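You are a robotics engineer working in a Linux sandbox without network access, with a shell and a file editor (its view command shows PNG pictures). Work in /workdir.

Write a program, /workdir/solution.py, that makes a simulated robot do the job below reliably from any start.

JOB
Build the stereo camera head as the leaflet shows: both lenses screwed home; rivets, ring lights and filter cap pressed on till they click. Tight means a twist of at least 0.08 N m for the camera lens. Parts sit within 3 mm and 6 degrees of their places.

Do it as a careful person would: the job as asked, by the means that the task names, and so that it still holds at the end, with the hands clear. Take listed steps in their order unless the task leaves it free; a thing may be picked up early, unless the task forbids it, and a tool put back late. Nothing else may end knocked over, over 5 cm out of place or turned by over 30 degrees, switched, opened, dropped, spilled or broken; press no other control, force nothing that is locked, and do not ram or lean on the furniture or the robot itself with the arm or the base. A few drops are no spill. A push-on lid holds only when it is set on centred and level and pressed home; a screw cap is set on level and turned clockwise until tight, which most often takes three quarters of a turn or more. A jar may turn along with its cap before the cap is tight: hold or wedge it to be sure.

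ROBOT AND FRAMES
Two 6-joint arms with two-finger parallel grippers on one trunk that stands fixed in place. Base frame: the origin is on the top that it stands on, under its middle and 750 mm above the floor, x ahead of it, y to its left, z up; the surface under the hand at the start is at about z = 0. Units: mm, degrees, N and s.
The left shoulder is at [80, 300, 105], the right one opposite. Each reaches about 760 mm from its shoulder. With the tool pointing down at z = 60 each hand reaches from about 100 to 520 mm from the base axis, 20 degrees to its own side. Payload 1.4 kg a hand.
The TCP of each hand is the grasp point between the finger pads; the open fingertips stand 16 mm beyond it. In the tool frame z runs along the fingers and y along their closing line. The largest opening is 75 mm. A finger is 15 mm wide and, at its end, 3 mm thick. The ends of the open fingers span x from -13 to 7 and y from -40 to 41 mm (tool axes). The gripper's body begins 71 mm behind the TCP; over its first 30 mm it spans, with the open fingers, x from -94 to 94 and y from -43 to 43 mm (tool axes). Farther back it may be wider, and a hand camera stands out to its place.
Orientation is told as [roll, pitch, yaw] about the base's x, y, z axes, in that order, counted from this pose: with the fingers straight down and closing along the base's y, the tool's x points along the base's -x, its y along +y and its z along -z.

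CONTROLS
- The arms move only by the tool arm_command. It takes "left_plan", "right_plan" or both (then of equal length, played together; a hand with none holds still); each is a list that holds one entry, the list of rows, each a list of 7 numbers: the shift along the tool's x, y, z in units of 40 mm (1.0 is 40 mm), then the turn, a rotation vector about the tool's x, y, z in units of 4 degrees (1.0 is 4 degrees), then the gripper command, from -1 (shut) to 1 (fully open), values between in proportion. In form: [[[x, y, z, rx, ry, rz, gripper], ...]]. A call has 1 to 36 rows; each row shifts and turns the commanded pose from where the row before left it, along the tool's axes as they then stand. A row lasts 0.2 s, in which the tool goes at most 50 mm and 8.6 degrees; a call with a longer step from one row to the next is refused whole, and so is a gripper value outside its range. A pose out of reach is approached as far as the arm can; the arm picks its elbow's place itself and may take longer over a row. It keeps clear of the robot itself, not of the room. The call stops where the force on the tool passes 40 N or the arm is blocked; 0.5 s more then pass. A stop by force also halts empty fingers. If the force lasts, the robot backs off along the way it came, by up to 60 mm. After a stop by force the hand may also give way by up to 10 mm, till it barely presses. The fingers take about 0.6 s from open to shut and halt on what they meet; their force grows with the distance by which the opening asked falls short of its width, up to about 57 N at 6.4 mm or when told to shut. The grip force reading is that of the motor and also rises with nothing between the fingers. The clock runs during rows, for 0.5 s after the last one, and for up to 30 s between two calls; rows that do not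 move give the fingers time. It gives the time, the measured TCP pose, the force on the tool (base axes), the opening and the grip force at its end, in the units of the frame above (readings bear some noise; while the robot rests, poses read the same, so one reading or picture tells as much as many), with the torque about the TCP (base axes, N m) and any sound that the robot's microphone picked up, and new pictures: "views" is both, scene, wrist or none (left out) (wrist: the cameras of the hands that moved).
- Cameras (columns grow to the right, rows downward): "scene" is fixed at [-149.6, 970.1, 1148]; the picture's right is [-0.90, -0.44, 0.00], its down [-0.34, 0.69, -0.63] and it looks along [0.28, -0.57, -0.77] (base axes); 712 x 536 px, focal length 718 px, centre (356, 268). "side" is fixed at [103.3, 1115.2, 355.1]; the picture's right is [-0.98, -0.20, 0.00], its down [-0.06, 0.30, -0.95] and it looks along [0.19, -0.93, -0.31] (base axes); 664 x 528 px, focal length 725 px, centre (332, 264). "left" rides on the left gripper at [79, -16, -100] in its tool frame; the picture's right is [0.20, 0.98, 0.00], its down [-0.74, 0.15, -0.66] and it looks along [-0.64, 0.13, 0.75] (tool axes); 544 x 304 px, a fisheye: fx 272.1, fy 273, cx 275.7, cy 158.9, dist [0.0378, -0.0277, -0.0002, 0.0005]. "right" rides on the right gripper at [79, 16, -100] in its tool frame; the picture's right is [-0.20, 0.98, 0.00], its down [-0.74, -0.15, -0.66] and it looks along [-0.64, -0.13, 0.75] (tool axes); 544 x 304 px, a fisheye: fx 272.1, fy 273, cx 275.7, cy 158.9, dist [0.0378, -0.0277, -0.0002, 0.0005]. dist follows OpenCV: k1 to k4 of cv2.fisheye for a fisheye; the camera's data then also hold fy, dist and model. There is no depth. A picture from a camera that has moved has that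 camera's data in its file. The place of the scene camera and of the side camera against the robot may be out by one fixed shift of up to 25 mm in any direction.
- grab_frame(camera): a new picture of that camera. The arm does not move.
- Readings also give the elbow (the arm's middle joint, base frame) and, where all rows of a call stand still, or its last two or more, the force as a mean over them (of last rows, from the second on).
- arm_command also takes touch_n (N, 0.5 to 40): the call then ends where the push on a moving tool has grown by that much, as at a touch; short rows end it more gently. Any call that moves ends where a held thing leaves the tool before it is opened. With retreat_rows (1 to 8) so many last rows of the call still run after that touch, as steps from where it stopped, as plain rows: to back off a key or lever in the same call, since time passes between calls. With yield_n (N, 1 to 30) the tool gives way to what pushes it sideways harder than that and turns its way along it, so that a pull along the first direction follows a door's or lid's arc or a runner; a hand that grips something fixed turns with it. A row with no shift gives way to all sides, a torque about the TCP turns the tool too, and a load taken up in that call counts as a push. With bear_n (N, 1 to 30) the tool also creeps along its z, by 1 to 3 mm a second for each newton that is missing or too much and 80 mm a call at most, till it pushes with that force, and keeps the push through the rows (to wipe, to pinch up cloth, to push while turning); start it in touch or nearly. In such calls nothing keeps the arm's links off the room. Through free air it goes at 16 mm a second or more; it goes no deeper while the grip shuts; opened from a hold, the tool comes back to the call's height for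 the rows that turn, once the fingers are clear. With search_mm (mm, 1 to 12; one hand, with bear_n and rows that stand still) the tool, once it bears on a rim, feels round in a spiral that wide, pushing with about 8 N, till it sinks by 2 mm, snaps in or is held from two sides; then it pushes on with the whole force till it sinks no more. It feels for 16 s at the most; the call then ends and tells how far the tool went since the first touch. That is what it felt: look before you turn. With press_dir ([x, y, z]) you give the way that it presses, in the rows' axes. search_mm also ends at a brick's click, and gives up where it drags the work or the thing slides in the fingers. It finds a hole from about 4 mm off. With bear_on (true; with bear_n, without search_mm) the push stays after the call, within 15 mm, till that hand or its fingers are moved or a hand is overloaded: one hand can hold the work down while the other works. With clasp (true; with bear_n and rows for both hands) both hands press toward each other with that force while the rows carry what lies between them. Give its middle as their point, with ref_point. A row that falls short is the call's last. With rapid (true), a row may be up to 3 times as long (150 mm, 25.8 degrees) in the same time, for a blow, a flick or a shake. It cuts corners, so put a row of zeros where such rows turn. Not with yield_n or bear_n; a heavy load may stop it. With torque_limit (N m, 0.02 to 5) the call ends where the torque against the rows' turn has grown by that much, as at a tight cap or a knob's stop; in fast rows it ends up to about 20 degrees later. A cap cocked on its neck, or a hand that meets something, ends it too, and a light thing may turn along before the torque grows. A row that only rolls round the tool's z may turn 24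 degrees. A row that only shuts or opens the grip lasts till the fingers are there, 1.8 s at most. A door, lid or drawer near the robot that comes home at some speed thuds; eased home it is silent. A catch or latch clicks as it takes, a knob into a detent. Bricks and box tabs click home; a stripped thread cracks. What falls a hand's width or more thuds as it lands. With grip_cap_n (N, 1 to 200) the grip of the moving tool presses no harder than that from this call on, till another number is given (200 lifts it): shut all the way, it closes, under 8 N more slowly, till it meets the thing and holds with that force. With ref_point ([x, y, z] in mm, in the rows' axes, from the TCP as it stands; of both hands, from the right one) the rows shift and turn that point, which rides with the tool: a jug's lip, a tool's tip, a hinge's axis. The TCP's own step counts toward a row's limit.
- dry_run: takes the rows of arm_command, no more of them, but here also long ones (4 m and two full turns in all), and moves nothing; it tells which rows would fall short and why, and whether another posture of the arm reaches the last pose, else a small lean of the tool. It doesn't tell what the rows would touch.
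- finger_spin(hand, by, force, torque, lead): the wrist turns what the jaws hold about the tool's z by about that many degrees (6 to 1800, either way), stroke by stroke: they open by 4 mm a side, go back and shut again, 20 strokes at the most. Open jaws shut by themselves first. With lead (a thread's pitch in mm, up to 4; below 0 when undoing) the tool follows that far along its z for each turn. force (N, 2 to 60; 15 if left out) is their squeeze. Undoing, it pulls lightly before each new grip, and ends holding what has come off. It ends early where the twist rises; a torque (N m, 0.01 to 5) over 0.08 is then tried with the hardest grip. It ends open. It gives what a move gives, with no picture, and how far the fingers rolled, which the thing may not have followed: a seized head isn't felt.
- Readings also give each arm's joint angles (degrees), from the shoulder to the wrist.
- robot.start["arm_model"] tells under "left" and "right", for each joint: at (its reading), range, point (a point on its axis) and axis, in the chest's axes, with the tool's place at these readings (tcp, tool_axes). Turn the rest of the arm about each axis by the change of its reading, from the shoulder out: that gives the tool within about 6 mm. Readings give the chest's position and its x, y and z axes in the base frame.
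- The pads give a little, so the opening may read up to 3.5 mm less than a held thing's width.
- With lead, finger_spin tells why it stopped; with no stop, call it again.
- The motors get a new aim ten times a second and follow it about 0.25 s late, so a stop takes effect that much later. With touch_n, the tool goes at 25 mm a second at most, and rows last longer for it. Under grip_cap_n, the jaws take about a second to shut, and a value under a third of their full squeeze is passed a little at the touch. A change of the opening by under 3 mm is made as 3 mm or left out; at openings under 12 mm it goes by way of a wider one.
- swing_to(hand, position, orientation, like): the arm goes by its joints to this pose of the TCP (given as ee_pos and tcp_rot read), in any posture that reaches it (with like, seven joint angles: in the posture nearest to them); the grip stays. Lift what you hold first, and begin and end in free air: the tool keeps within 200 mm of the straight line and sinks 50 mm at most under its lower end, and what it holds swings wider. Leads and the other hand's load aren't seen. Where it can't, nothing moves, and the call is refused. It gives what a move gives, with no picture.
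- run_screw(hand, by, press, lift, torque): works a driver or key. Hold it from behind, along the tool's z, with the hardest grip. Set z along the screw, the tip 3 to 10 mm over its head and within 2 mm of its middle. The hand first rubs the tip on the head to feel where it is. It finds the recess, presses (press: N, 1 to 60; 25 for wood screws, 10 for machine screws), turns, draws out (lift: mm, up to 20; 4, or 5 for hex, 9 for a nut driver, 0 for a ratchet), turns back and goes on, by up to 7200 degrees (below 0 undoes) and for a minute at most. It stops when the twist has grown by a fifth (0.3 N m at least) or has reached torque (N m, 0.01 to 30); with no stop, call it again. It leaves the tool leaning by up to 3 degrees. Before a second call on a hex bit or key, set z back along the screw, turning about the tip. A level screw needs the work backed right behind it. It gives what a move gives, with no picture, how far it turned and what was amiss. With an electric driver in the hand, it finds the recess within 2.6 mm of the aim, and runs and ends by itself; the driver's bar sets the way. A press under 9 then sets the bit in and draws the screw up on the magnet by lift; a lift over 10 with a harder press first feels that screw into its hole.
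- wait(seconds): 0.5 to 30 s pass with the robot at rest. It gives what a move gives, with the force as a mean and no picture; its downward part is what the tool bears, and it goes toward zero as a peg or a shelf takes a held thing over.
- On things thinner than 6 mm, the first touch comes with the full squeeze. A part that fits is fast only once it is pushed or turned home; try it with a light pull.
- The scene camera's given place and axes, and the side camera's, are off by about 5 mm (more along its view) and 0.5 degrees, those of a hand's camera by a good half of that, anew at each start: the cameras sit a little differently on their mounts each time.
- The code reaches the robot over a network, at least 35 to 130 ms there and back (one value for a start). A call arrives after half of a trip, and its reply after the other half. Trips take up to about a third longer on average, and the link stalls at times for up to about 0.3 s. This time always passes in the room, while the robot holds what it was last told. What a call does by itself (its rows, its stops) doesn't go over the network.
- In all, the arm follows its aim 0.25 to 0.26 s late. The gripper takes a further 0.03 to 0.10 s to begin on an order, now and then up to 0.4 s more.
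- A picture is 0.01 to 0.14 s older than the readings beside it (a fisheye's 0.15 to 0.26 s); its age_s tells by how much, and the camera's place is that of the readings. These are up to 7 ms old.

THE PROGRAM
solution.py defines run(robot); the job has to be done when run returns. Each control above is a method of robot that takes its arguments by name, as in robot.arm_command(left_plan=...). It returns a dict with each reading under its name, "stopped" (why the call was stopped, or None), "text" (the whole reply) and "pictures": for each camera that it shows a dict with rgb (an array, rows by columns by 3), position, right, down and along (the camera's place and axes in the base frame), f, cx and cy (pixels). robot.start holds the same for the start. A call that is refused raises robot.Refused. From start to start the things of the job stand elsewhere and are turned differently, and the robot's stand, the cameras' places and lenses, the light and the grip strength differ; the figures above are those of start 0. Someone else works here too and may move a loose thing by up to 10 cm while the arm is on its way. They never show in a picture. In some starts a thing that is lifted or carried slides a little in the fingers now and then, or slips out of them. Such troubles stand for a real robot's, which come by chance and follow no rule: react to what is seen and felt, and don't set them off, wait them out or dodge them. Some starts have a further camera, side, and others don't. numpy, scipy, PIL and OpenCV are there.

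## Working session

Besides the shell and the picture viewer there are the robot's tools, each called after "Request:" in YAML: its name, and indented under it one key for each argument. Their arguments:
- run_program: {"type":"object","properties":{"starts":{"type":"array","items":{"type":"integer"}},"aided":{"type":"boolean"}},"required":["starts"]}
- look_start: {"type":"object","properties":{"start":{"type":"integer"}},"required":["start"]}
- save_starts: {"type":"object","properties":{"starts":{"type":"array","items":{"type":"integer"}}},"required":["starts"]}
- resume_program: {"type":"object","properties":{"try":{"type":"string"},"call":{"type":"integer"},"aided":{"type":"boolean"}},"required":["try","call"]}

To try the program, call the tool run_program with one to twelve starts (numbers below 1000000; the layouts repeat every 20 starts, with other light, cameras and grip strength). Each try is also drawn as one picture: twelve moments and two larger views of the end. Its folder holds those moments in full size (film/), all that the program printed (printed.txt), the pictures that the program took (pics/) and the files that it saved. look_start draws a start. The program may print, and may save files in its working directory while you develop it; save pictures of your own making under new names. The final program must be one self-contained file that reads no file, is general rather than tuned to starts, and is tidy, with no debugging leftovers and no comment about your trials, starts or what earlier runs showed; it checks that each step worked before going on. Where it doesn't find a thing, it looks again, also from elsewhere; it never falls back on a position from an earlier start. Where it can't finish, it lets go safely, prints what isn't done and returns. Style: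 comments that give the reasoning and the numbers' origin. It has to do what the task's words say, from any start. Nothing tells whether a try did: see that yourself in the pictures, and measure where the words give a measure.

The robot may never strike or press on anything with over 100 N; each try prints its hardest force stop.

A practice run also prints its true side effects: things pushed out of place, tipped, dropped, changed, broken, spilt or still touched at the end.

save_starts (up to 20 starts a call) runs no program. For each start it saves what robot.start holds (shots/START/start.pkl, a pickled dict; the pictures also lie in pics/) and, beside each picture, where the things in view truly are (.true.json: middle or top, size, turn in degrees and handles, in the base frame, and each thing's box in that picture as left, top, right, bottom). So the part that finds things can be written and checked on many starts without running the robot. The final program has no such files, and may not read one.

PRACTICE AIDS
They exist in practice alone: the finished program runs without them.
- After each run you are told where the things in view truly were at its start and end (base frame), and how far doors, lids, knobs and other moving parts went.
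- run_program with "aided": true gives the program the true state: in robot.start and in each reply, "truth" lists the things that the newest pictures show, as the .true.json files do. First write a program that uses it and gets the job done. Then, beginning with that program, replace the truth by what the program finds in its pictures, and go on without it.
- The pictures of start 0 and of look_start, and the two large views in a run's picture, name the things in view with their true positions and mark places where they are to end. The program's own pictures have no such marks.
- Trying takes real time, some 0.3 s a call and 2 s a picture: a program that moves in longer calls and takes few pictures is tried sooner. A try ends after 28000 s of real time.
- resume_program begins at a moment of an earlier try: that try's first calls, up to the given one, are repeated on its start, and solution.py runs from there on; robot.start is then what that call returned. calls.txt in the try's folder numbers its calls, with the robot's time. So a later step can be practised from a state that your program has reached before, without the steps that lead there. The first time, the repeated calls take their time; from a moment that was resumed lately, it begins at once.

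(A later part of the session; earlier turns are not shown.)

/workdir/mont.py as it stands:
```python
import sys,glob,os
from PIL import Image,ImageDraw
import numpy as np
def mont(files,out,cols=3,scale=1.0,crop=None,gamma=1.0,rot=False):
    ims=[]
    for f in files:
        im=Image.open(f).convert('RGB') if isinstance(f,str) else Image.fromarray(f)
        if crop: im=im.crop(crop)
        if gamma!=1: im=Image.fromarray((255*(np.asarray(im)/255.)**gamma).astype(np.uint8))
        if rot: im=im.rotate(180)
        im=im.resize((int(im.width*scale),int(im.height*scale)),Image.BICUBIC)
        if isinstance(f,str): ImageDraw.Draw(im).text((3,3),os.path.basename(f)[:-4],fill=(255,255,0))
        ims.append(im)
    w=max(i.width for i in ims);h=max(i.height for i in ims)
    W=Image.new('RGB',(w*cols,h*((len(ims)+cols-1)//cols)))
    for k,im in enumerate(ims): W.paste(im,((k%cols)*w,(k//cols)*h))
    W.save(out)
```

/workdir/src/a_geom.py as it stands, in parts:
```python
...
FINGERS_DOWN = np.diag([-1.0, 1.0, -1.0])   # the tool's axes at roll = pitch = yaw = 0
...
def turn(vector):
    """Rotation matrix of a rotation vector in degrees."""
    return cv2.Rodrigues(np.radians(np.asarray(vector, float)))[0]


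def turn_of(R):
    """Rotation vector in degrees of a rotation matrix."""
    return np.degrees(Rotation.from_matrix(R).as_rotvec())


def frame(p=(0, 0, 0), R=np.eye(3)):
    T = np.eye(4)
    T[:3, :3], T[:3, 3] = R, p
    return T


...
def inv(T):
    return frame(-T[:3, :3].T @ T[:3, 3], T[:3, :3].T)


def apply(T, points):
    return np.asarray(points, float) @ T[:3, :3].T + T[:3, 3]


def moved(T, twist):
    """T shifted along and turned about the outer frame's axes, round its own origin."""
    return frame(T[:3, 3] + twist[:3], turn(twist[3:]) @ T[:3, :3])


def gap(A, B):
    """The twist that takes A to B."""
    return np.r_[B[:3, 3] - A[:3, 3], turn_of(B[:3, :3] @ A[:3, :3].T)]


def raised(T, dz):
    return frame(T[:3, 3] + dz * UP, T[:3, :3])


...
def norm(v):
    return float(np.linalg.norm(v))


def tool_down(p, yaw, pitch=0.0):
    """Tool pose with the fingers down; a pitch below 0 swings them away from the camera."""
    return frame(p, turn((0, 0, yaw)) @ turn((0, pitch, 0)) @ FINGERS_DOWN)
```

View /workdir/tmp/a.png

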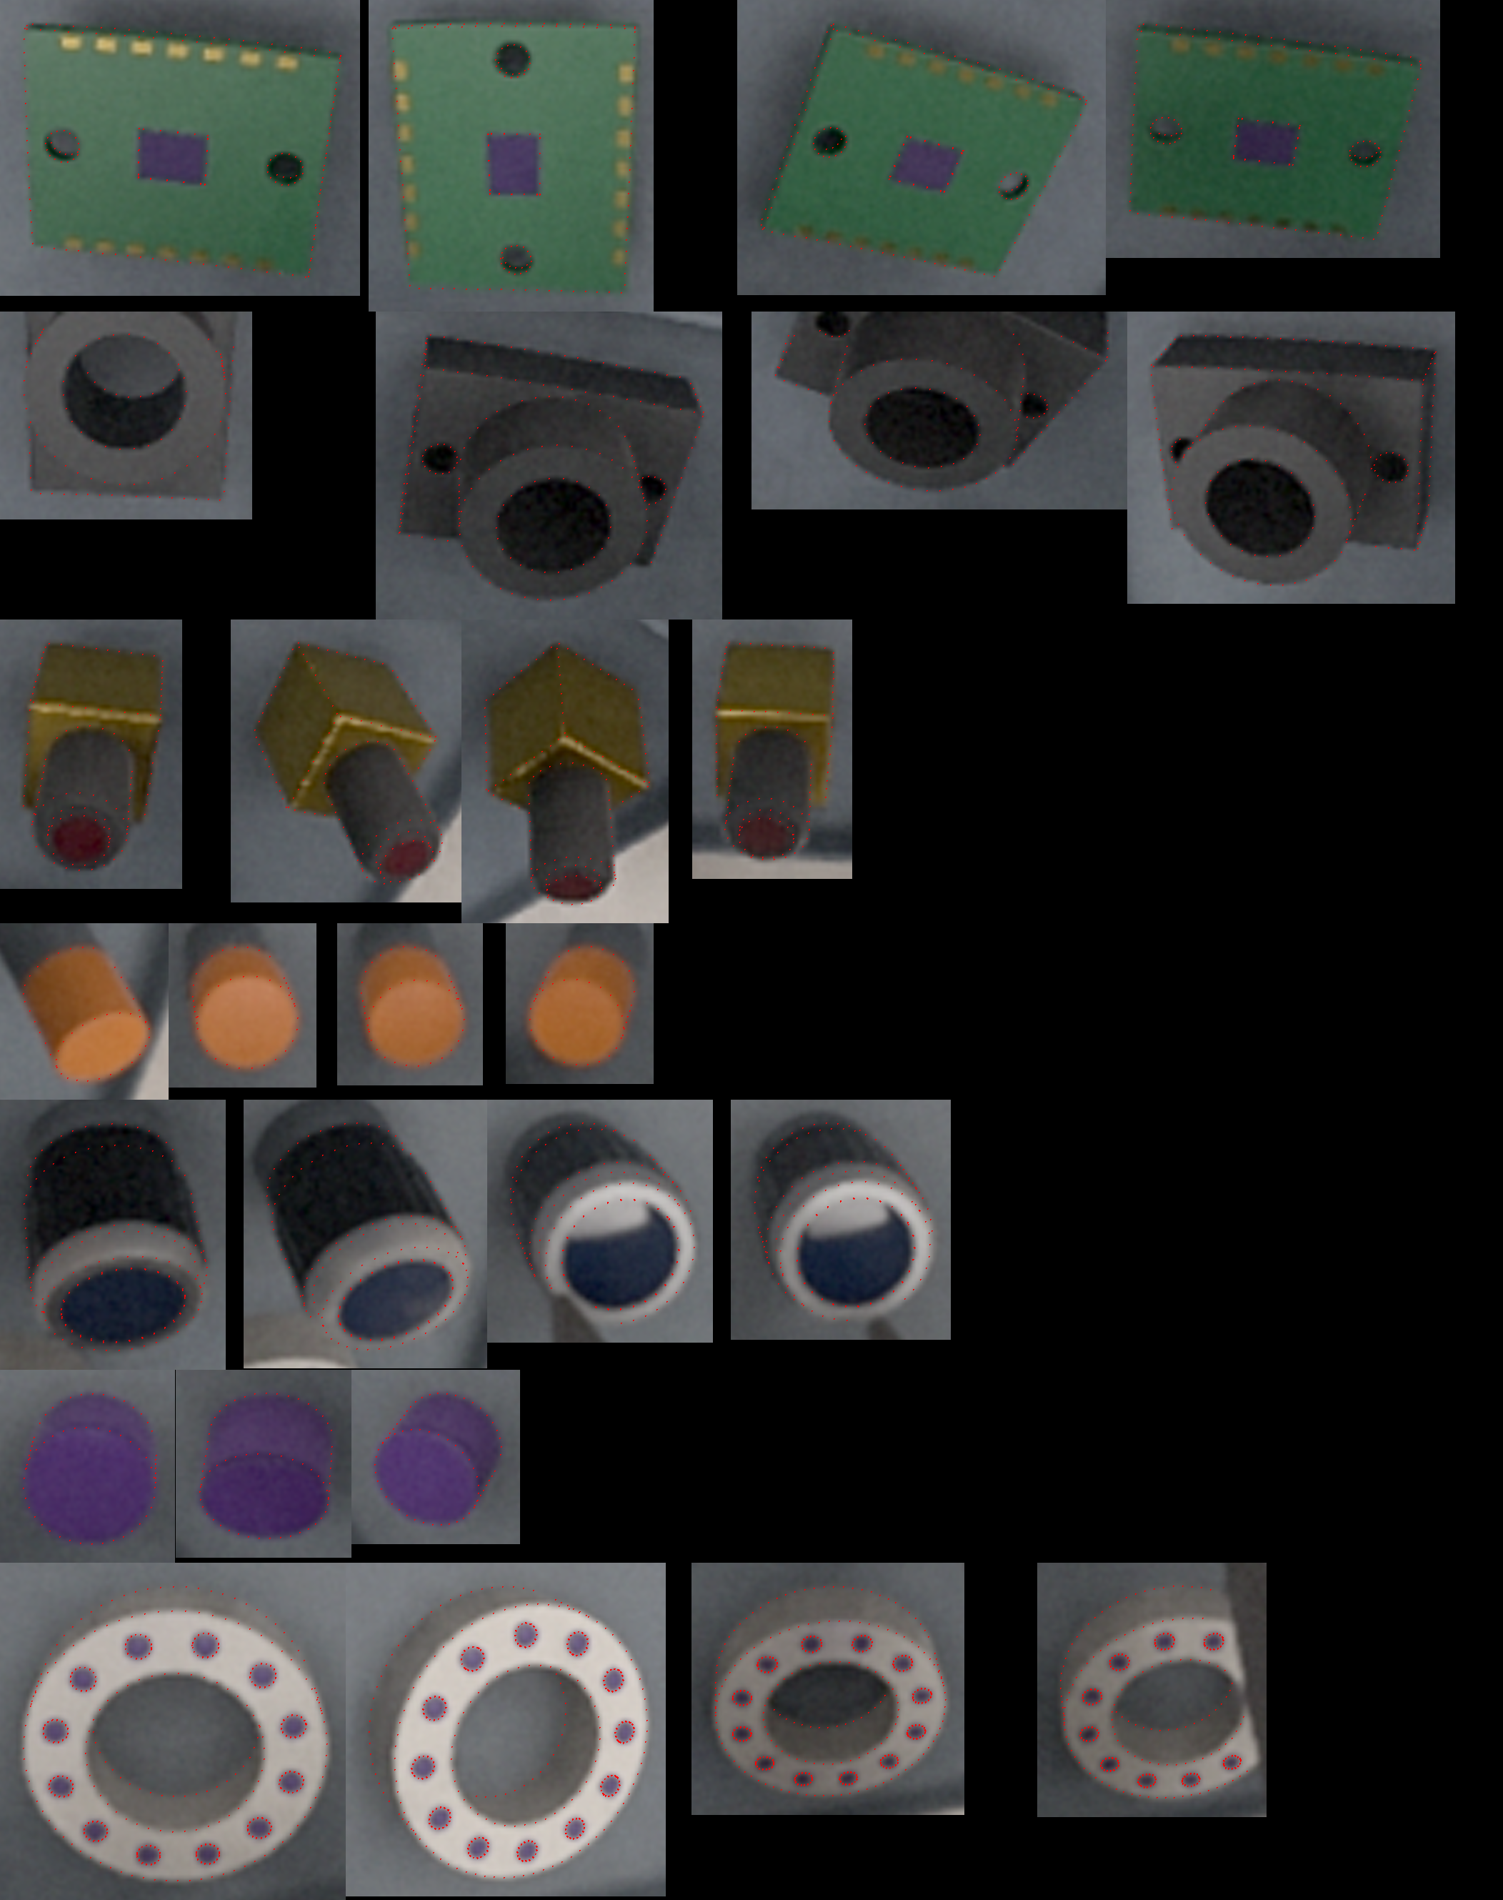

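```bash
cd /workdir
cat > exp3.py <<'E'
import pickle
LOG=[]
J=[0,1,3,4,5,6]
class Chain:
    def __init__(self, start, side):
        model, chest = start["arm_model"][side], np.array(start["chest position"])
        self.at, self.range = np.array(model["at"])[J], np.array(model["range"])[J]
        self.points = np.array(model["point"])[J] + chest
        self.axes = np.array(model["axis"], float)[J]
        self.axes /= np.linalg.norm(self.axes, axis=1, keepdims=True)
        self.home = frame(np.array(model["tcp"]) + chest, Rotation.from_matrix(np.array(model["tool_axes"]).T).as_matrix())
    def forward(self, q):
        T, axes, points = np.eye(4), [], []
        for axis, point, angle in zip(self.axes, self.points, q - self.at):
            axes.append(T[:3, :3] @ axis); points.append(apply(T, point))
            R = turn(axis * angle); T = T @ frame(point - R @ point, R)
        T = T @ self.home
        return T, np.vstack([np.radians(np.cross(axes, T[:3, 3] - np.array(points))).T, np.transpose(axes)])
    def solve(self, T, q):
        q = np.array(q, float)
        for _ in range(40):
            now, slopes = self.forward(q); miss = gap(now, T)
            if np.abs(miss).max() < 1e-3: break
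            step = np.linalg.solve(slopes.T @ slopes + 1e-4 * np.eye(6), slopes.T @ miss)
            q += step * min(1, 20 / np.abs(step).max())
        return q
def rpose(r,h): return frame(r[h+'_ee_pos'],Rotation.from_euler('xyz',r[h+'_tcp_rot'],degrees=True).as_matrix()@FINGERS_DOWN)
class A:
    def __init__(s,robot,h):
        s.robot=robot;s.h=h;s.K=Chain(robot.start,h); s.q=s.K.at.copy(); s.take(robot.start); s.aim=s.pose; s.qa=s.q.copy(); s.g=1
        s.w=np.array([.4,.7,.7,.6,.35,.45]); s.lag={1:s.w.copy(),-1:-s.w}
    def take(s,r): s.r=r; s.pose=rpose(r,s.h); s.q=s.K.solve(s.pose,s.q)
    def swing(s,T):
        e=Rotation.from_matrix(T[:3,:3]@FINGERS_DOWN).as_euler('xyz',degrees=True)
        r=s.robot.swing_to(hand=s.h,position=list(map(float,T[:3,3])),orientation=list(map(float,e))); s.take(r); s.aim=T; s.qa=s.K.solve(T,s.q)
        LOG.append(dict(h=s.h,tag='swing',qa=s.qa,q=s.q,r=r))
    def send(s,qs,tag,rest=2,**kw):
        rows=[]
        for q in qs:
            T=s.K.forward(q)[0]; D=inv(s.aim)@T; rows.append([*map(float,D[:3,3]/40),*map(float,turn_of(D[:3,:3])/4),s.g]); s.aim=T
        rows+=[[0]*6+[s.g]]*rest
        q0=s.q; r=s.robot.arm_command(**{s.h+'_plan':[rows]},**kw); s.take(r); s.qa=qs[-1]
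        LOG.append(dict(h=s.h,tag=tag,qa=s.qa,q=s.q,r=r,goal=getattr(s,'goal',None)))
        if r['stopped']: print('STOP',r['stopped'])
    def toward(s,T,tag,**kw):
        s.goal=T; qg=s.K.solve(T,s.q); e=qg-s.q; way=np.where(e>0,1,-1); mv=np.abs(e)>0.04
        qa=np.where(mv,qg+np.where(way>0,s.lag[1],s.lag[-1]),s.qa)
        d=gap(s.aim,s.K.forward(qa)[0]); n=int(max(1,np.ceil(max(norm(d[:3])/25,norm(d[3:])/6)))); q0=s.q.copy()
        s.send([s.qa+(qa-s.qa)*k/n for k in range(1,n+1)],tag,**kw)
        lag=s.qa-s.q
        for j in range(6):
            if not mv[j]: continue
            if abs(e[j])>3: s.lag[way[j]][j]=lag[j]; s.lag[-way[j]][j]=lag[j]-2*way[j]*s.w[j]
            else: s.lag[way[j]][j]=lag[j]
        return gap(s.pose,T)
def run(robot):
    np.set_printoptions(precision=2,suppress=True,linewidth=200)
    rnd=np.random.default_rng(1)
    H=[t for t in robot.start['truth'] if t['name']=='camera housing'][0]; c=np.array(H['centre'],float)
    a=A(robot,'left'); a.toward(tool_down((330,300,125),0),'back'); a.swing(tool_down((300,300,120),0))
    rad=math.degrees(math.atan2(c[1]-300,c[0]-60))
    for k,(yaw,z,pitch) in enumerate([(0,75,0),(60,75,0),(-70,75,0)]):
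        P=tool_down(c+[0,0,z-21],rad+yaw,pitch); P=P@frame((-25,0,0))
        a.toward(raised(P,20),'big'); a.toward(P,'big2',views='wrist')
        for i in range(7):
            T=moved(P,np.r_[rnd.normal(0,2.0,3),rnd.normal(0,.7,3)]); out=[]
            for it in range(3):
                e=a.toward(T,'fine%d'%it,**(dict(views='wrist') if it==2 else {})); out.append('%.2f/%.2f'%(norm(e[:3]),norm(e[3:])))
            print(k,i,*out,(a.lag[1]-a.lag[-1])/2,file=open('out.txt','a'))
    for i in range(24):
        yaw=rad+np.interp(i,[0,8,16,24],[-70,90,-90,60]); P=tool_down(c+[*rnd.normal(0,25,2),rnd.uniform(70,100)],yaw,rnd.uniform(-15,15))@frame((-30,0,0),turn((rnd.uniform(-12,12),0,0)))
        q=a.K.solve(P,a.q)
        if (q<a.K.range[:,0]+2).any() or (q>a.K.range[:,1]-2).any() or P[0,3]>340: continue
        a.toward(P,'calib',views='wrist')
    pickle.dump(LOG,open('log.pkl','wb'))
E
cat src/a_geom.py exp3.py > solution.py
```

```text
(no output)
```

Request:
run_program:
  starts: [4,0,7]
  aided: true

```text
start 4: the program ran to its end; ended at 141 s after 95 calls; force stops 0; side effects: none; picture: runs/006_start4/film.png
truly, at the start (base frame, mm): camera housing middle [261.0, 246.0, 21.0], turned 173.0 degrees; dot projector middle [235.0, 589.0, 25.0], turned -87.0 degrees; face plate middle [390.0, 528.0, 28.0], turned -87.0 degrees; sensor board middle [298.0, 569.0, 18.0], turned -87.0 degrees; lens mount middle [238.0, 525.0, 17.0], turned -87.0 degrees; sensor board middle [302.0, 479.0, 18.0], turned -87.0 degrees; lens mount middle [241.0, 460.0, 17.0], turned -87.0 degrees; push rivet middle [261.0, -116.0, 21.0], turned -90.0 degrees; push rivet middle [261.0, -166.0, 21.0], turned -90.0 degrees; push rivet middle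 [262.0, -216.0, 21.0], turned -90.0 degrees; push rivet middle [262.0, -266.0, 21.0], turned -90.0 degrees; camera lens middle [343.0, -131.0, 22.0], turned -90.0 degrees; camera lens middle [343.0, -197.0, 22.0], turned -90.0 degrees; ring light middle [409.0, -142.0, 10.0], turned -90.0 degrees; ring light middle [410.0, -238.0, 10.0], turned -90.0 degrees; filter cap middle [344.0, -259.0, 12.0], turned -90.0 degrees
truly, at the end (base frame, mm): camera housing middle [261.0, 246.0, 21.0], turned 173.0 degrees; dot projector middle [235.0, 589.0, 25.0], turned -87.0 degrees; face plate middle [390.0, 528.0, 28.0], turned -87.0 degrees; sensor board middle [298.0, 569.0, 18.0], turned -87.0 degrees; lens mount middle [238.0, 525.0, 17.0], turned -87.0 degrees; sensor board middle [302.0, 479.0, 18.0], turned -87.0 degrees; lens mount middle [241.0, 460.0, 17.0], turned -87.0 degrees; push rivet middle [261.0, -116.0, 21.0], turned -90.0 degrees; push rivet middle [261.0, -166.0, 21.0], turned -90.0 degrees; push rivet middle [262.0, -216.0, 21.0], turned -90.0 degrees; push rivet middle [262.0, -266.0, 21.0], turned -90.0 degrees; camera lens middle [343.0, -131.0, 22.0], turned -90.0 degrees; camera lens middle [343.0, -197.0, 22.0], turned -90.0 degrees; ring light middle [409.0, -142.0, 10.0], turned -90.0 degrees; ring light middle [410.0, -238.0, 10.0], turned -90.0 degrees; filter cap middle [344.0, -259.0, 12.0], turned -90.0 degrees

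start 0: the program ran to its end; ended at 137 s after 93 calls; force stops 0; side effects: none; picture: runs/006_start0/film.png
truly, at the start (base frame, mm): camera housing middle [296.0, 160.0, 21.0], turned 28.0 degrees; dot projector middle [246.0, 643.0, 25.0], turned -94.0 degrees; face plate middle [398.0, 579.0, 28.0], turned 74.0 degrees; sensor board middle [306.0, 616.0, 18.0], turned -94.0 degrees; lens mount middle [242.0, 579.0, 17.0], turned -94.0 degrees; sensor board middle [301.0, 526.0, 18.0], turned -94.0 degrees; lens mount middle [238.0, 513.0, 17.0], turned -94.0 degrees; push rivet middle [270.0, -108.0, 21.0], turned -91.0 degrees; push rivet middle [269.0, -158.0, 21.0], turned -91.0 degrees; push rivet middle [269.0, -208.0, 21.0], turned -91.0 degrees; push rivet middle [268.0, -258.0, 21.0], turned -91.0 degrees; camera lens middle [352.0, -124.0, 22.0], turned -91.0 degrees; camera lens middle [351.0, -190.0, 22.0], turned -91.0 degrees; ring light middle [418.0, -137.0, 10.0], turned -91.0 degrees; ring light middle [417.0, -233.0, 10.0], turned -91.0 degrees; filter cap middle [350.0, -252.0, 12.0], turned -91.0 degrees
truly, at the end (base frame, mm): camera housing middle [296.0, 160.0, 21.0], turned 28.0 degrees; dot projector middle [246.0, 643.0, 25.0], turned -94.0 degrees; face plate middle [398.0, 579.0, 28.0], turned 74.0 degrees; sensor board middle [306.0, 616.0, 18.0], turned -94.0 degrees; lens mount middle [242.0, 579.0, 17.0], turned -94.0 degrees; sensor board middle [301.0, 526.0, 18.0], turned -94.0 degrees; lens mount middle [238.0, 513.0, 17.0], turned -94.0 degrees; push rivet middle [270.0, -108.0, 21.0], turned -91.0 degrees; push rivet middle [269.0, -158.0, 21.0], turned -91.0 degrees; push rivet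 middle [269.0, -208.0, 21.0], turned -91.0 degrees; push rivet middle [268.0, -258.0, 21.0], turned -91.0 degrees; camera lens middle [352.0, -124.0, 22.0], turned -91.0 degrees; camera lens middle [351.0, -190.0, 22.0], turned -91.0 degrees; ring light middle [418.0, -137.0, 10.0], turned -91.0 degrees; ring light middle [417.0, -233.0, 10.0], turned -91.0 degrees; filter cap middle [350.0, -252.0, 12.0], turned -91.0 degrees

start 7: the program ran to its end; ended at 137 s after 95 calls; force stops 0; side effects: none; picture: runs/006_start7/film.png
truly, at the start (base frame, mm): camera housing middle [223.0, 98.0, 21.0], turned 91.0 degrees; dot projector middle [234.0, 572.0, 25.0], turned -90.0 degrees; face plate middle [310.0, 406.0, 24.0], turned 89.0 degrees; sensor board middle [296.0, 549.0, 18.0], turned -90.0 degrees; lens mount middle [234.0, 508.0, 17.0], turned -90.0 degrees; sensor board middle [295.0, 459.0, 19.0], turned -90.0 degrees; lens mount middle [233.0, 442.0, 17.0], turned -90.0 degrees; push rivet middle [265.0, -155.0, 21.0], turned -90.0 degrees; push rivet middle [265.0, -205.0, 21.0], turned -90.0 degrees; push rivet middle [265.0, -255.0, 21.0], turned -90.0 degrees; push rivet middle [265.0, -305.0, 21.0], turned -90.0 degrees; camera lens middle [347.0, -170.0, 22.0], turned -90.0 degrees; camera lens middle [347.0, -236.0, 22.0], turned -90.0 degrees; ring light middle [413.0, -182.0, 10.0], turned -90.0 degrees; ring light middle [413.0, -278.0, 10.0], turned -90.0 degrees; filter cap middle [347.0, -298.0, 12.0], turned -90.0 degrees
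truly, at the end (base frame, mm): camera housing middle [223.0, 98.0, 21.0], turned 91.0 degrees; dot projector middle [234.0, 572.0, 25.0], turned -90.0 degrees; face plate middle [310.0, 406.0, 24.0], turned 89.0 degrees; sensor board middle [296.0, 549.0, 18.0], turned -90.0 degrees; lens mount middle [234.0, 508.0, 17.0], turned -90.0 degrees; sensor board middle [295.0, 459.0, 19.0], turned -90.0 degrees; lens mount middle [233.0, 442.0, 17.0], turned -90.0 degrees; push rivet middle [265.0, -155.0, 21.0], turned -90.0 degrees; push rivet middle [265.0, -205.0, 21.0], turned -90.0 degrees; push rivet middle [265.0, -255.0, 21.0], turned -90.0 degrees; push rivet middle [265.0, -305.0, 21.0], turned -90.0 degrees; camera lens middle [347.0, -170.0, 22.0], turned -90.0 degrees; camera lens middle [347.0, -236.0, 22.0], turned -90.0 degrees; ring light middle [413.0, -182.0, 10.0], turned -90.0 degrees; ring light middle [413.0, -278.0, 10.0], turned -90.0 degrees; filter cap middle [347.0, -298.0, 12.0], turned -90.0 degrees
```

```bash
cd /workdir; cat runs/006_start4/out.txt; head -14 runs/006_start0/out.txt; cat > dev/c1.py <<'E'
from common import *
log=pickle.load(open('/workdir/runs/006_start4/log.pkl','rb'))
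for a,b in zip(log[2:28],log[3:29]): print('%-6s'%b['tag'],'dcmd',b['qa']-a['qa'],'dq',b['q']-a['q'],'lag',b['qa']-b['q'])
E
cd dev; python c1.py
```

```text
0 0 1.88/0.67 1.80/0.47 1.64/0.44 [0.08 0.45 0.58 0.54 0.44 0.28]
0 1 1.11/0.35 1.86/0.32 1.18/0.22 [0.21 0.42 0.47 0.64 0.34 0.3 ]
0 2 1.22/0.34 0.94/0.28 1.40/0.40 [0.17 0.43 0.39 0.42 0.38 0.31]
0 3 1.05/0.22 0.85/0.16 0.69/0.14 [0.2  0.46 0.38 0.46 0.39 0.21]
0 4 1.21/0.32 1.09/0.18 1.91/0.20 [0.28 0.47 0.37 0.38 0.35 0.46]
0 5 1.17/0.09 0.85/0.21 0.91/0.34 [0.24 0.48 0.43 0.49 0.4  0.49]
0 6 0.54/0.02 0.54/0.02 0.96/0.22 [0.14 0.44 0.41 0.46 0.4  0.51]
1 0 1.05/0.32 1.03/0.28 0.93/0.28 [0.12 0.44 0.53 0.35 0.36 0.24]
1 1 1.10/0.44 1.46/0.18 0.39/0.24 [0.25 0.53 0.57 0.58 0.45 0.55]
1 2 0.42/0.05 0.37/0.18 1.96/0.44 [0.18 0.36 0.52 0.57 0.34 0.2 ]
1 3 0.81/0.33 0.28/0.08 0.22/0.08 [0.17 0.37 0.62 0.53 0.55 0.26]
1 4 2.07/0.33 1.77/0.50 1.17/0.34 [0.14 0.47 0.64 0.45 0.28 0.38]
1 5 1.12/0.42 1.19/0.45 1.67/0.35 [0.22 0.37 0.53 0.36 0.34 0.27]
1 6 0.98/0.51 0.80/0.19 0.83/0.27 [0.15 0.47 0.52 0.33 0.4  0.3 ]
2 0 2.46/0.40 1.48/0.31 1.43/0.39 [0.18 0.29 0.64 0.32 0.33 0.25]
2 1 0.57/0.18 1.64/0.28 1.68/0.16 [0.18 0.22 0.44 0.32 0.47 0.36]
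2 2 0.98/0.30 1.11/0.34 0.87/0.31 [0.19 0.31 0.43 0.55 0.42 0.39]
2 3 2.23/0.35 1.14/0.22 2.17/0.66 [0.2  0.42 0.42 0.57 0.32 0.44]
2 4 1.19/0.35 1.05/0.33 1.27/0.40 [0.17 0.4  0.48 0.51 0.26 0.24]
2 5 0.98/0.49 0.95/0.11 1.03/0.22 [0.26 0.53 0.6  0.49 0.48 0.5 ]
2 6 1.14/0.08 1.54/0.45 1.67/0.34 [0.19 0.51 0.63 0.57 0.32 0.49]
0 0 4.52/0.39 0.52/0.36 0.53/0.37 [0.13 0.65 0.23 0.18 0.56 0.22]
0 1 1.73/0.28 0.68/0.22 1.21/0.44 [0.11 0.57 0.33 0.13 0.54 0.3 ]
0 2 1.91/0.30 0.62/0.28 1.13/0.21 [0.15 0.74 0.45 0.05 0.41 0.29]
0 3 3.05/0.34 1.27/0.44 1.83/0.39 [0.14 0.7  0.49 0.18 0.41 0.26]
0 4 3.09/0.33 0.59/0.13 0.81/0.15 [0.17 0.63 0.41 0.26 0.42 0.31]
0 5 1.88/0.56 0.46/0.28 1.38/0.33 [0.1  0.8  0.59 0.43 0.52 0.31]
0 6 2.39/0.44 1.16/0.29 1.00/0.32 [0.08 0.68 0.54 0.44 0.32 0.34]
1 0 1.62/0.42 0.56/0.28 0.70/0.39 [0.   0.77 0.7  0.51 0.19 0.27]
1 1 1.21/0.46 1.82/0.16 1.53/0.28 [0.17 0.67 0.39 0.37 0.36 0.27]
1 2 0.82/0.38 0.88/0.18 1.32/0.36 [0.12 0.69 0.5  0.34 0.32 0.23]
1 3 2.89/0.38 3.11/0.34 2.22/0.31 [0.15 0.72 0.3  0.31 0.46 0.38]
1 4 0.38/0.05 0.91/0.24 0.56/0.19 [0.15 0.58 0.31 0.1  0.47 0.39]
1 5 0.86/0.15 1.11/0.09 1.30/0.18 [0.2  0.59 0.41 0.31 0.41 0.31]
1 6 0.28/0.31 1.71/0.30 1.01/0.15 [0.1  0.56 0.42 0.3  0.34 0.25]
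big2   dcmd [-0.85  2.16  3.11 -4.53  0.    0.57] dq [-0.6   1.28  3.03 -4.21 -0.    0.4 ] lag [-0.07  0.45  0.54 -0.85  0.35  0.79]
fine0  dcmd [-0.48  0.22 -1.8   1.38 -1.24 -1.63] dq [-0.37  0.19 -0.65  0.27 -0.4  -0.37] lag [-0.19  0.48 -0.62  0.26 -0.49 -0.47]
fine1  dcmd [-0.11  0.    1.4  -1.2  -0.64 -0.14] dq [-0.17  0.04  0.37 -0.59 -0.6  -0.47] lag [-0.13  0.44  0.41 -0.35 -0.53 -0.14]
fine2  dcmd [ 0.36  0.   -1.16  1.11  0.    1.26] dq [ 0.2  -0.05  0.01  0.03 -0.    0.7 ] lag [ 0.03  0.5  -0.76  0.73 -0.53  0.41]
fine0  dcmd [ 0.77 -1.51  1.62  0.2   2.07  0.62] dq [ 0.66 -0.4   0.37  0.43  1.3   0.46] lag [ 0.14 -0.61  0.49  0.51  0.24  0.57]
fine1  dcmd [ 0.12 -0.19  0.08 -1.08 -0.88  0.16] dq [ 0.05 -0.56  0.34 -0.08 -0.3   0.35] lag [ 0.21 -0.24  0.23 -0.49 -0.34  0.39]
fine2  dcmd [ 0.07  1.09 -1.25 -0.14  0.77 -0.71] dq [-0.01  0.26 -0.3   0.14  0.1  -0.11] lag [ 0.29  0.59 -0.71 -0.77  0.34 -0.21]
fine0  dcmd [ 0.62  0.25  1.25 -0.61  0.3  -0.13] dq [ 0.49  0.29  0.27 -0.86  0.1  -0.11] lag [ 0.42  0.54  0.27 -0.52  0.53 -0.23]
fine1  dcmd [ 0.13 -0.83  0.    1.28  0.2   0.  ] dq [ 0.09  0.03  0.08  0.39  0.1  -0.01] lag [ 0.46 -0.32  0.19  0.37  0.63 -0.21]
fine2  dcmd [ 0.04 -0.08 -0.95 -1.03  0.1   0.  ] dq [ 0.28 -0.08 -0.24 -0.18  0.3  -0.02] lag [ 0.21 -0.32 -0.52 -0.48  0.43 -0.2 ]
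fine0  dcmd [-1.18  1.45 -0.52  1.7  -1.79  0.91] dq [-0.67  0.78 -0.73  0.84 -0.81  0.53] lag [-0.3   0.35 -0.31  0.38 -0.55  0.18]
fine1  dcmd [-0.17 -0.86  0.79  0.   -0.21 -0.62] dq [-0.29 -0.04  0.09 -0.05 -0.3  -0.19] lag [-0.18 -0.47  0.38  0.43 -0.47 -0.25]
fine2  dcmd [ 0.51 -0.15  0.12  0.01  0.98  0.  ] dq [ 0.12 -0.05  0.05  0.    0.2  -0.08] lag [ 0.21 -0.57  0.45  0.45  0.31 -0.17]
fine0  dcmd [ 1.01 -1.41  1.37 -1.62  0.    0.88] dq [ 0.86 -1.61  1.55 -0.74  0.01  0.06] lag [ 0.36 -0.38  0.27 -0.43  0.3   0.64]
fine1  dcmd [ 0.15  0.92 -0.76  0.93  0.    0.46] dq [ 0.14  0.1  -0.12  0.21  0.1   0.44] lag [ 0.37  0.45 -0.37  0.28  0.21  0.67]
fine2  dcmd [ 0.    0.1  -0.06 -0.88 -0.8   0.  ] dq [ 0.31 -0.03  0.03 -0.11 -0.2   0.51] lag [ 0.06  0.57 -0.47 -0.49 -0.39  0.16]
fine0  dcmd [-0.51  2.77 -2.64  1.39  2.35 -0.53] dq [-0.16  2.7  -2.39  0.44  1.58  0.04] lag [-0.29  0.64 -0.72  0.46  0.38 -0.42]
fine1  dcmd [-0.1   0.07 -0.25  0.18  0.07 -0.17] dq [-0.16  0.13 -0.18 -0.05  0.   -0.06] lag [-0.23  0.59 -0.79  0.69  0.45 -0.52]
fine2  dcmd [ 0.65 -1.01 -0.07  0.23  0.07 -0.11] dq [ 0.18 -0.06 -0.27  0.42  0.1  -0.32] lag [ 0.24 -0.37 -0.6   0.5   0.41 -0.31]
fine0  dcmd [ 0.   -2.61  3.26 -2.4  -1.77 -0.64] dq [-0.03 -2.55  2.47 -1.53 -0.98 -0.63] lag [ 0.27 -0.42  0.2  -0.37 -0.39 -0.33]
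fine1  dcmd [ 0.   -0.05 -0.87  0.98  0.    0.  ] dq [ 0.07 -0.13 -0.05  0.18  0.    0.07] lag [ 0.2  -0.34 -0.62  0.43 -0.39 -0.4 ]
fine2  dcmd [-0.5   1.01  0.   -0.87  0.   -0.01] dq [-0.26  0.12 -0.17  0.05 -0.   -0.06] lag [-0.03  0.54 -0.44 -0.49 -0.39 -0.35]
big    dcmd [-14.61  -6.84   2.15   6.16  -0.31  46.66] dq [-14.44  -5.56   1.31   4.83  -0.37  45.56] lag [-0.21 -0.74  0.39  0.84 -0.32  0.76]
big2   dcmd [-0.17  1.77  4.1  -5.46  0.8   0.09] dq [-0.4   0.53  3.94 -3.98  0.06  0.3 ] lag [ 0.02  0.5   0.55 -0.64  0.42  0.54]
fine0  dcmd [ 1.32 -1.34  0.15 -0.3   0.07 -0.73] dq [ 0.86 -0.26  0.39 -0.42  0.01 -0.24] lag [ 0.49 -0.59  0.31 -0.53  0.48  0.05]
fine1  dcmd [-0.57  1.24 -1.4   1.2   0.07  0.69] dq [-0.19  0.2  -0.43  0.51 -0.01  0.21] lag [ 0.1   0.45 -0.66  0.16  0.55  0.54]
```

```bash
cd /workdir; python - <<'E'
s=open('exp3.py').read()
open('explib2.py','w').write(s[:s.index('def run(robot)')])
E
cat > exp4.py <<'E'
def run(robot):
    rnd=np.random.default_rng(1)
    a=A(robot,'left'); a.toward(tool_down((330,300,125),0),'back'); a.swing(tool_down((260,200,90),-30))
    q0=a.qa.copy(); way=np.array([1,1,1,-1,1,1.])
    def ramp(p,q,n): return [p+(q-p)*k/n for k in range(1,n+1)]
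    for i in range(7):
        for name in ['r1.5_1','r1.5_3','r1.5_8','r3_2','r3_6','r3_16','e3','d1','d2','d3']:
            q=q0+rnd.uniform(-.4,.4,6)
            if name[0]=='r':
                d,n=name[1:].split('_'); b=q-way*float(d); qs=[b,b]+ramp(b,q,int(n))
            elif name=='e3':
                qs=[q-way*3]*2+[q-way*3*(1-k/8)**2 for k in range(1,9)]
            elif name=='d1': qs=[q+way*(-1)**k*1.5*(1-k/14) for k in range(15)]
            elif name=='d2': qs=[q+way*(-1)**k*2.0*(1-k/30) for k in range(31)]
            elif name=='d3': qs=[q+way*(-1)**(k//2)*1.3*(1-(k//2)/12) for k in range(26)]
            a.send(qs,name,rest=2)
            if i<2: a.send([q],name+'+',rest=6)
    pickle.dump(LOG,open('log.pkl','wb'))
E
cat src/a_geom.py explib2.py exp4.py > solution.py
```

```text
(no output)
```

Request:
run_program:
  starts: [4,1]

```text
start 4: the program ran to its end; ended at 295 s after 92 calls; force stops 0; side effects: none; picture: runs/007_start4/film.png
truly, at the start (base frame, mm): camera housing middle [261.0, 246.0, 21.0], turned 173.0 degrees; dot projector middle [235.0, 589.0, 25.0], turned -87.0 degrees; face plate middle [390.0, 528.0, 28.0], turned -87.0 degrees; sensor board middle [298.0, 569.0, 18.0], turned -87.0 degrees; lens mount middle [238.0, 525.0, 17.0], turned -87.0 degrees; sensor board middle [302.0, 479.0, 18.0], turned -87.0 degrees; lens mount middle [241.0, 460.0, 17.0], turned -87.0 degrees; push rivet middle [261.0, -116.0, 21.0], turned -90.0 degrees; push rivet middle [261.0, -166.0, 21.0], turned -90.0 degrees; push rivet middle [262.0, -216.0, 21.0], turned -90.0 degrees; push rivet middle [262.0, -266.0, 21.0], turned -90.0 degrees; camera lens middle [343.0, -131.0, 22.0], turned -90.0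 degrees; camera lens middle [343.0, -197.0, 22.0], turned -90.0 degrees; ring light middle [409.0, -142.0, 10.0], turned -90.0 degrees; ring light middle [410.0, -238.0, 10.0], turned -90.0 degrees; filter cap middle [344.0, -259.0, 12.0], turned -90.0 degrees
truly, at the end (base frame, mm): camera housing middle [261.0, 246.0, 21.0], turned 173.0 degrees; dot projector middle [235.0, 589.0, 25.0], turned -87.0 degrees; face plate middle [390.0, 528.0, 28.0], turned -87.0 degrees; sensor board middle [298.0, 569.0, 18.0], turned -87.0 degrees; lens mount middle [238.0, 525.0, 17.0], turned -87.0 degrees; sensor board middle [302.0, 479.0, 18.0], turned -87.0 degrees; lens mount middle [241.0, 460.0, 17.0], turned -87.0 degrees; push rivet middle [261.0, -116.0, 21.0], turned -90.0 degrees; push rivet middle [261.0, -166.0, 21.0], turned -90.0 degrees; push rivet middle [262.0, -216.0, 21.0], turned -90.0 degrees; push rivet middle [262.0, -266.0, 21.0], turned -90.0 degrees; camera lens middle [343.0, -131.0, 22.0], turned -90.0 degrees; camera lens middle [343.0, -197.0, 22.0], turned -90.0 degrees; ring light middle [409.0, -142.0, 10.0], turned -90.0 degrees; ring light middle [410.0, -238.0, 10.0], turned -90.0 degrees; filter cap middle [344.0, -259.0, 12.0], turned -90.0 degrees

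start 1: the program ran to its end; ended at 293 s after 92 calls; force stops 0; side effects: none; picture: runs/007_start1/film.png
truly, at the start (base frame, mm): camera housing middle [278.0, 71.0, 21.0], turned 62.0 degrees; dot projector middle [186.0, 538.0, 25.0], turned -86.0 degrees; face plate middle [319.0, 447.0, 28.0], turned -91.0 degrees; sensor board middle [250.0, 520.0, 18.0], turned -86.0 degrees; lens mount middle [191.0, 474.0, 17.0], turned -86.0 degrees; sensor board middle [257.0, 430.0, 20.0], turned -86.0 degrees; lens mount middle [196.0, 408.0, 17.0], turned -86.0 degrees; push rivet middle [218.0, -145.0, 21.0], turned -90.0 degrees; push rivet middle [218.0, -195.0, 21.0], turned -90.0 degrees; push rivet middle [218.0, -245.0, 21.0], turned -90.0 degrees; push rivet middle [218.0, -295.0, 21.0], turned -90.0 degrees; camera lens middle [300.0, -160.0, 22.0], turned -90.0 degrees; camera lens middle [300.0, -226.0, 22.0], turned -90.0 degrees; ring light middle [366.0, -172.0, 10.0], turned -90.0 degrees; ring light middle [366.0, -268.0, 10.0], turned -90.0 degrees; filter cap middle [300.0, -288.0, 12.0], turned -90.0 degrees
truly, at the end (base frame, mm): camera housing middle [278.0, 71.0, 21.0], turned 62.0 degrees; dot projector middle [186.0, 538.0, 25.0], turned -86.0 degrees; face plate middle [319.0, 447.0, 28.0], turned -91.0 degrees; sensor board middle [250.0, 520.0, 18.0], turned -86.0 degrees; lens mount middle [191.0, 474.0, 17.0], turned -86.0 degrees; sensor board middle [257.0, 430.0, 20.0], turned -86.0 degrees; lens mount middle [196.0, 408.0, 17.0], turned -86.0 degrees; push rivet middle [218.0, -145.0, 21.0], turned -90.0 degrees; push rivet middle [218.0, -195.0, 21.0], turned -90.0 degrees; push rivet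 middle [218.0, -245.0, 21.0], turned -90.0 degrees; push rivet middle [218.0, -295.0, 21.0], turned -90.0 degrees; camera lens middle [300.0, -160.0, 22.0], turned -90.0 degrees; camera lens middle [300.0, -226.0, 22.0], turned -90.0 degrees; ring light middle [366.0, -172.0, 10.0], turned -90.0 degrees; ring light middle [366.0, -268.0, 10.0], turned -90.0 degrees; filter cap middle [300.0, -288.0, 12.0], turned -90.0 degrees
```

```bash
cd /workdir/dev; cat > c2.py <<'E'
from common import *
for run in sys.argv[1:]:
    log=pickle.load(open(f'/workdir/runs/{run}/log.pkl','rb'))
    G={}
    for a,b in zip(log[1:],log[2:]):
        G.setdefault(b['tag'],[]).append(b['q']-a['q'] if b['tag'][-1]=='+' else b['qa']-b['q'])
    for k,v in G.items():
        v=np.array(v)
        if k[-1]=='+': continue
        print('%-7s'%k,v.mean(0),v.std(0), 'creep',np.abs(np.array(G.get(k+'+',[np.zeros(6)]))).max(0))
E
python c2.py 007_start4 007_start1
```

```text
r1.5_1  [ 0.44  0.42  0.69 -0.5   0.39  0.7 ] [0.25 0.27 0.26 0.07 0.09 0.36] creep [0.06 0.08 0.04 0.06 0.01 0.06]
r1.5_3  [ 0.41  0.28  0.68 -0.6   0.43  0.75] [0.18 0.19 0.25 0.14 0.05 0.32] creep [0.01 0.03 0.05 0.02 0.   0.01]
r1.5_8  [ 0.41  0.36  0.62 -0.55  0.44  0.73] [0.12 0.23 0.31 0.16 0.09 0.27] creep [0.07 0.02 0.04 0.03 0.1  0.07]
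r3_2    [ 0.4   0.5   0.48 -0.55  0.42  0.82] [0.13 0.2  0.29 0.13 0.11 0.24] creep [0.21 0.04 0.04 0.02 0.21 0.01]
r3_6    [ 0.48  0.25  0.72 -0.64  0.52  0.95] [0.1  0.12 0.23 0.14 0.08 0.19] creep [0.01 0.02 0.04 0.02 0.   0.01]
r3_16   [ 0.43  0.08  0.77 -0.64  0.5   0.86] [0.1  0.25 0.24 0.13 0.11 0.18] creep [0.01 0.02 0.04 0.02 0.   0.01]
e3      [ 0.5   0.24  0.7  -0.61  0.55  0.86] [0.17 0.27 0.24 0.14 0.05 0.21] creep [0.01 0.08 0.04 0.06 0.01 0.01]
d1      [ 0.2  -0.25  0.05 -0.01 -0.02  0.4 ] [0.12 0.21 0.28 0.11 0.03 0.28] creep [0. 0. 0. 0. 0. 0.]
d2      [ 0.23 -0.34  0.28 -0.09 -0.02  0.36] [0.1  0.18 0.21 0.13 0.05 0.23] creep [0.01 0.09 0.07 0.08 0.   0.01]
d3      [ 0.18 -0.32  0.27 -0.07 -0.    0.31] [0.19 0.26 0.3  0.16 0.05 0.41] creep [0.01 0.02 0.02 0.02 0.   0.01]
r1.5_1  [ 0.42  0.34  0.61 -0.27  0.45  0.52] [0.16 0.19 0.16 0.13 0.07 0.3 ] creep [0.01 0.08 0.04 0.04 0.01 0.01]
r1.5_3  [ 0.43  0.15  0.71 -0.43  0.52  0.61] [0.14 0.17 0.17 0.12 0.12 0.26] creep [0.01 0.03 0.05 0.02 0.   0.01]
r1.5_8  [ 0.4   0.16  0.65 -0.51  0.53  0.71] [0.21 0.21 0.21 0.12 0.07 0.23] creep [0.01 0.02 0.04 0.02 0.   0.01]
r3_2    [ 0.46  0.35  0.45 -0.34  0.55  0.76] [0.23 0.22 0.17 0.13 0.06 0.3 ] creep [0.01 0.02 0.04 0.02 0.   0.01]
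r3_6    [ 0.45  0.34  0.45 -0.31  0.53  0.7 ] [0.17 0.2  0.16 0.14 0.13 0.26] creep [0.07 0.02 0.04 0.03 0.1  0.07]
r3_16   [ 0.45  0.17  0.65 -0.47  0.56  0.7 ] [0.08 0.32 0.23 0.12 0.08 0.18] creep [0.03 0.08 0.04 0.06 0.   0.07]
e3      [ 0.4   0.25  0.52 -0.37  0.63  0.75] [0.12 0.13 0.11 0.1  0.14 0.24] creep [0.01 0.02 0.04 0.02 0.   0.01]
d1      [ 0.15 -0.29  0.15  0.03  0.1   0.44] [0.12 0.18 0.23 0.08 0.07 0.17] creep [0.   0.   0.02 0.02 0.   0.  ]
d2      [ 0.15 -0.4   0.1   0.09  0.09  0.46] [0.12 0.14 0.21 0.13 0.07 0.21] creep [0.01 0.03 0.05 0.02 0.   0.01]
d3      [ 0.11 -0.32  0.08  0.21  0.03  0.35] [0.17 0.22 0.19 0.11 0.07 0.24] creep [0.01 0.03 0.05 0.02 0.   0.01]
```

```bash
cd /workdir/dev; cat > c3.py <<'E'
from common import *
import matplotlib; matplotlib.use('Agg'); import matplotlib.pyplot as plt
fig,ax=plt.subplots(4,6,figsize=(19,11))
for i,run in enumerate(sys.argv[1:]):
    log=pickle.load(open(f'/workdir/runs/{run}/log.pkl','rb'))[2:]
    log=[e for e in log if e['tag'][-1]!='+']
    for j in range(6):
        for n,e in enumerate(log):
            c={'r1':'r','r3':'b','e3':'c'}.get(e['tag'][:2],'g')
            ax[2*i,j].plot(e['qa'][j],e['q'][j],c+'.'); ax[2*i+1,j].plot(n,e['qa'][j]-e['q'][j],c+'.')
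plt.tight_layout(); plt.savefig('/workdir/tmp/a.png',dpi=90)
E
python c3.py 007_start4 007_start1
```

```text
Traceback (most recent call last):
  File "/workdir/dev/c3.py", line 2, in <module>
    import matplotlib; matplotlib.use('Agg'); import matplotlib.pyplot as plt
    ^^^^^^^^^^^^^^^^^
ModuleNotFoundError: No module named 'matplotlib'
```

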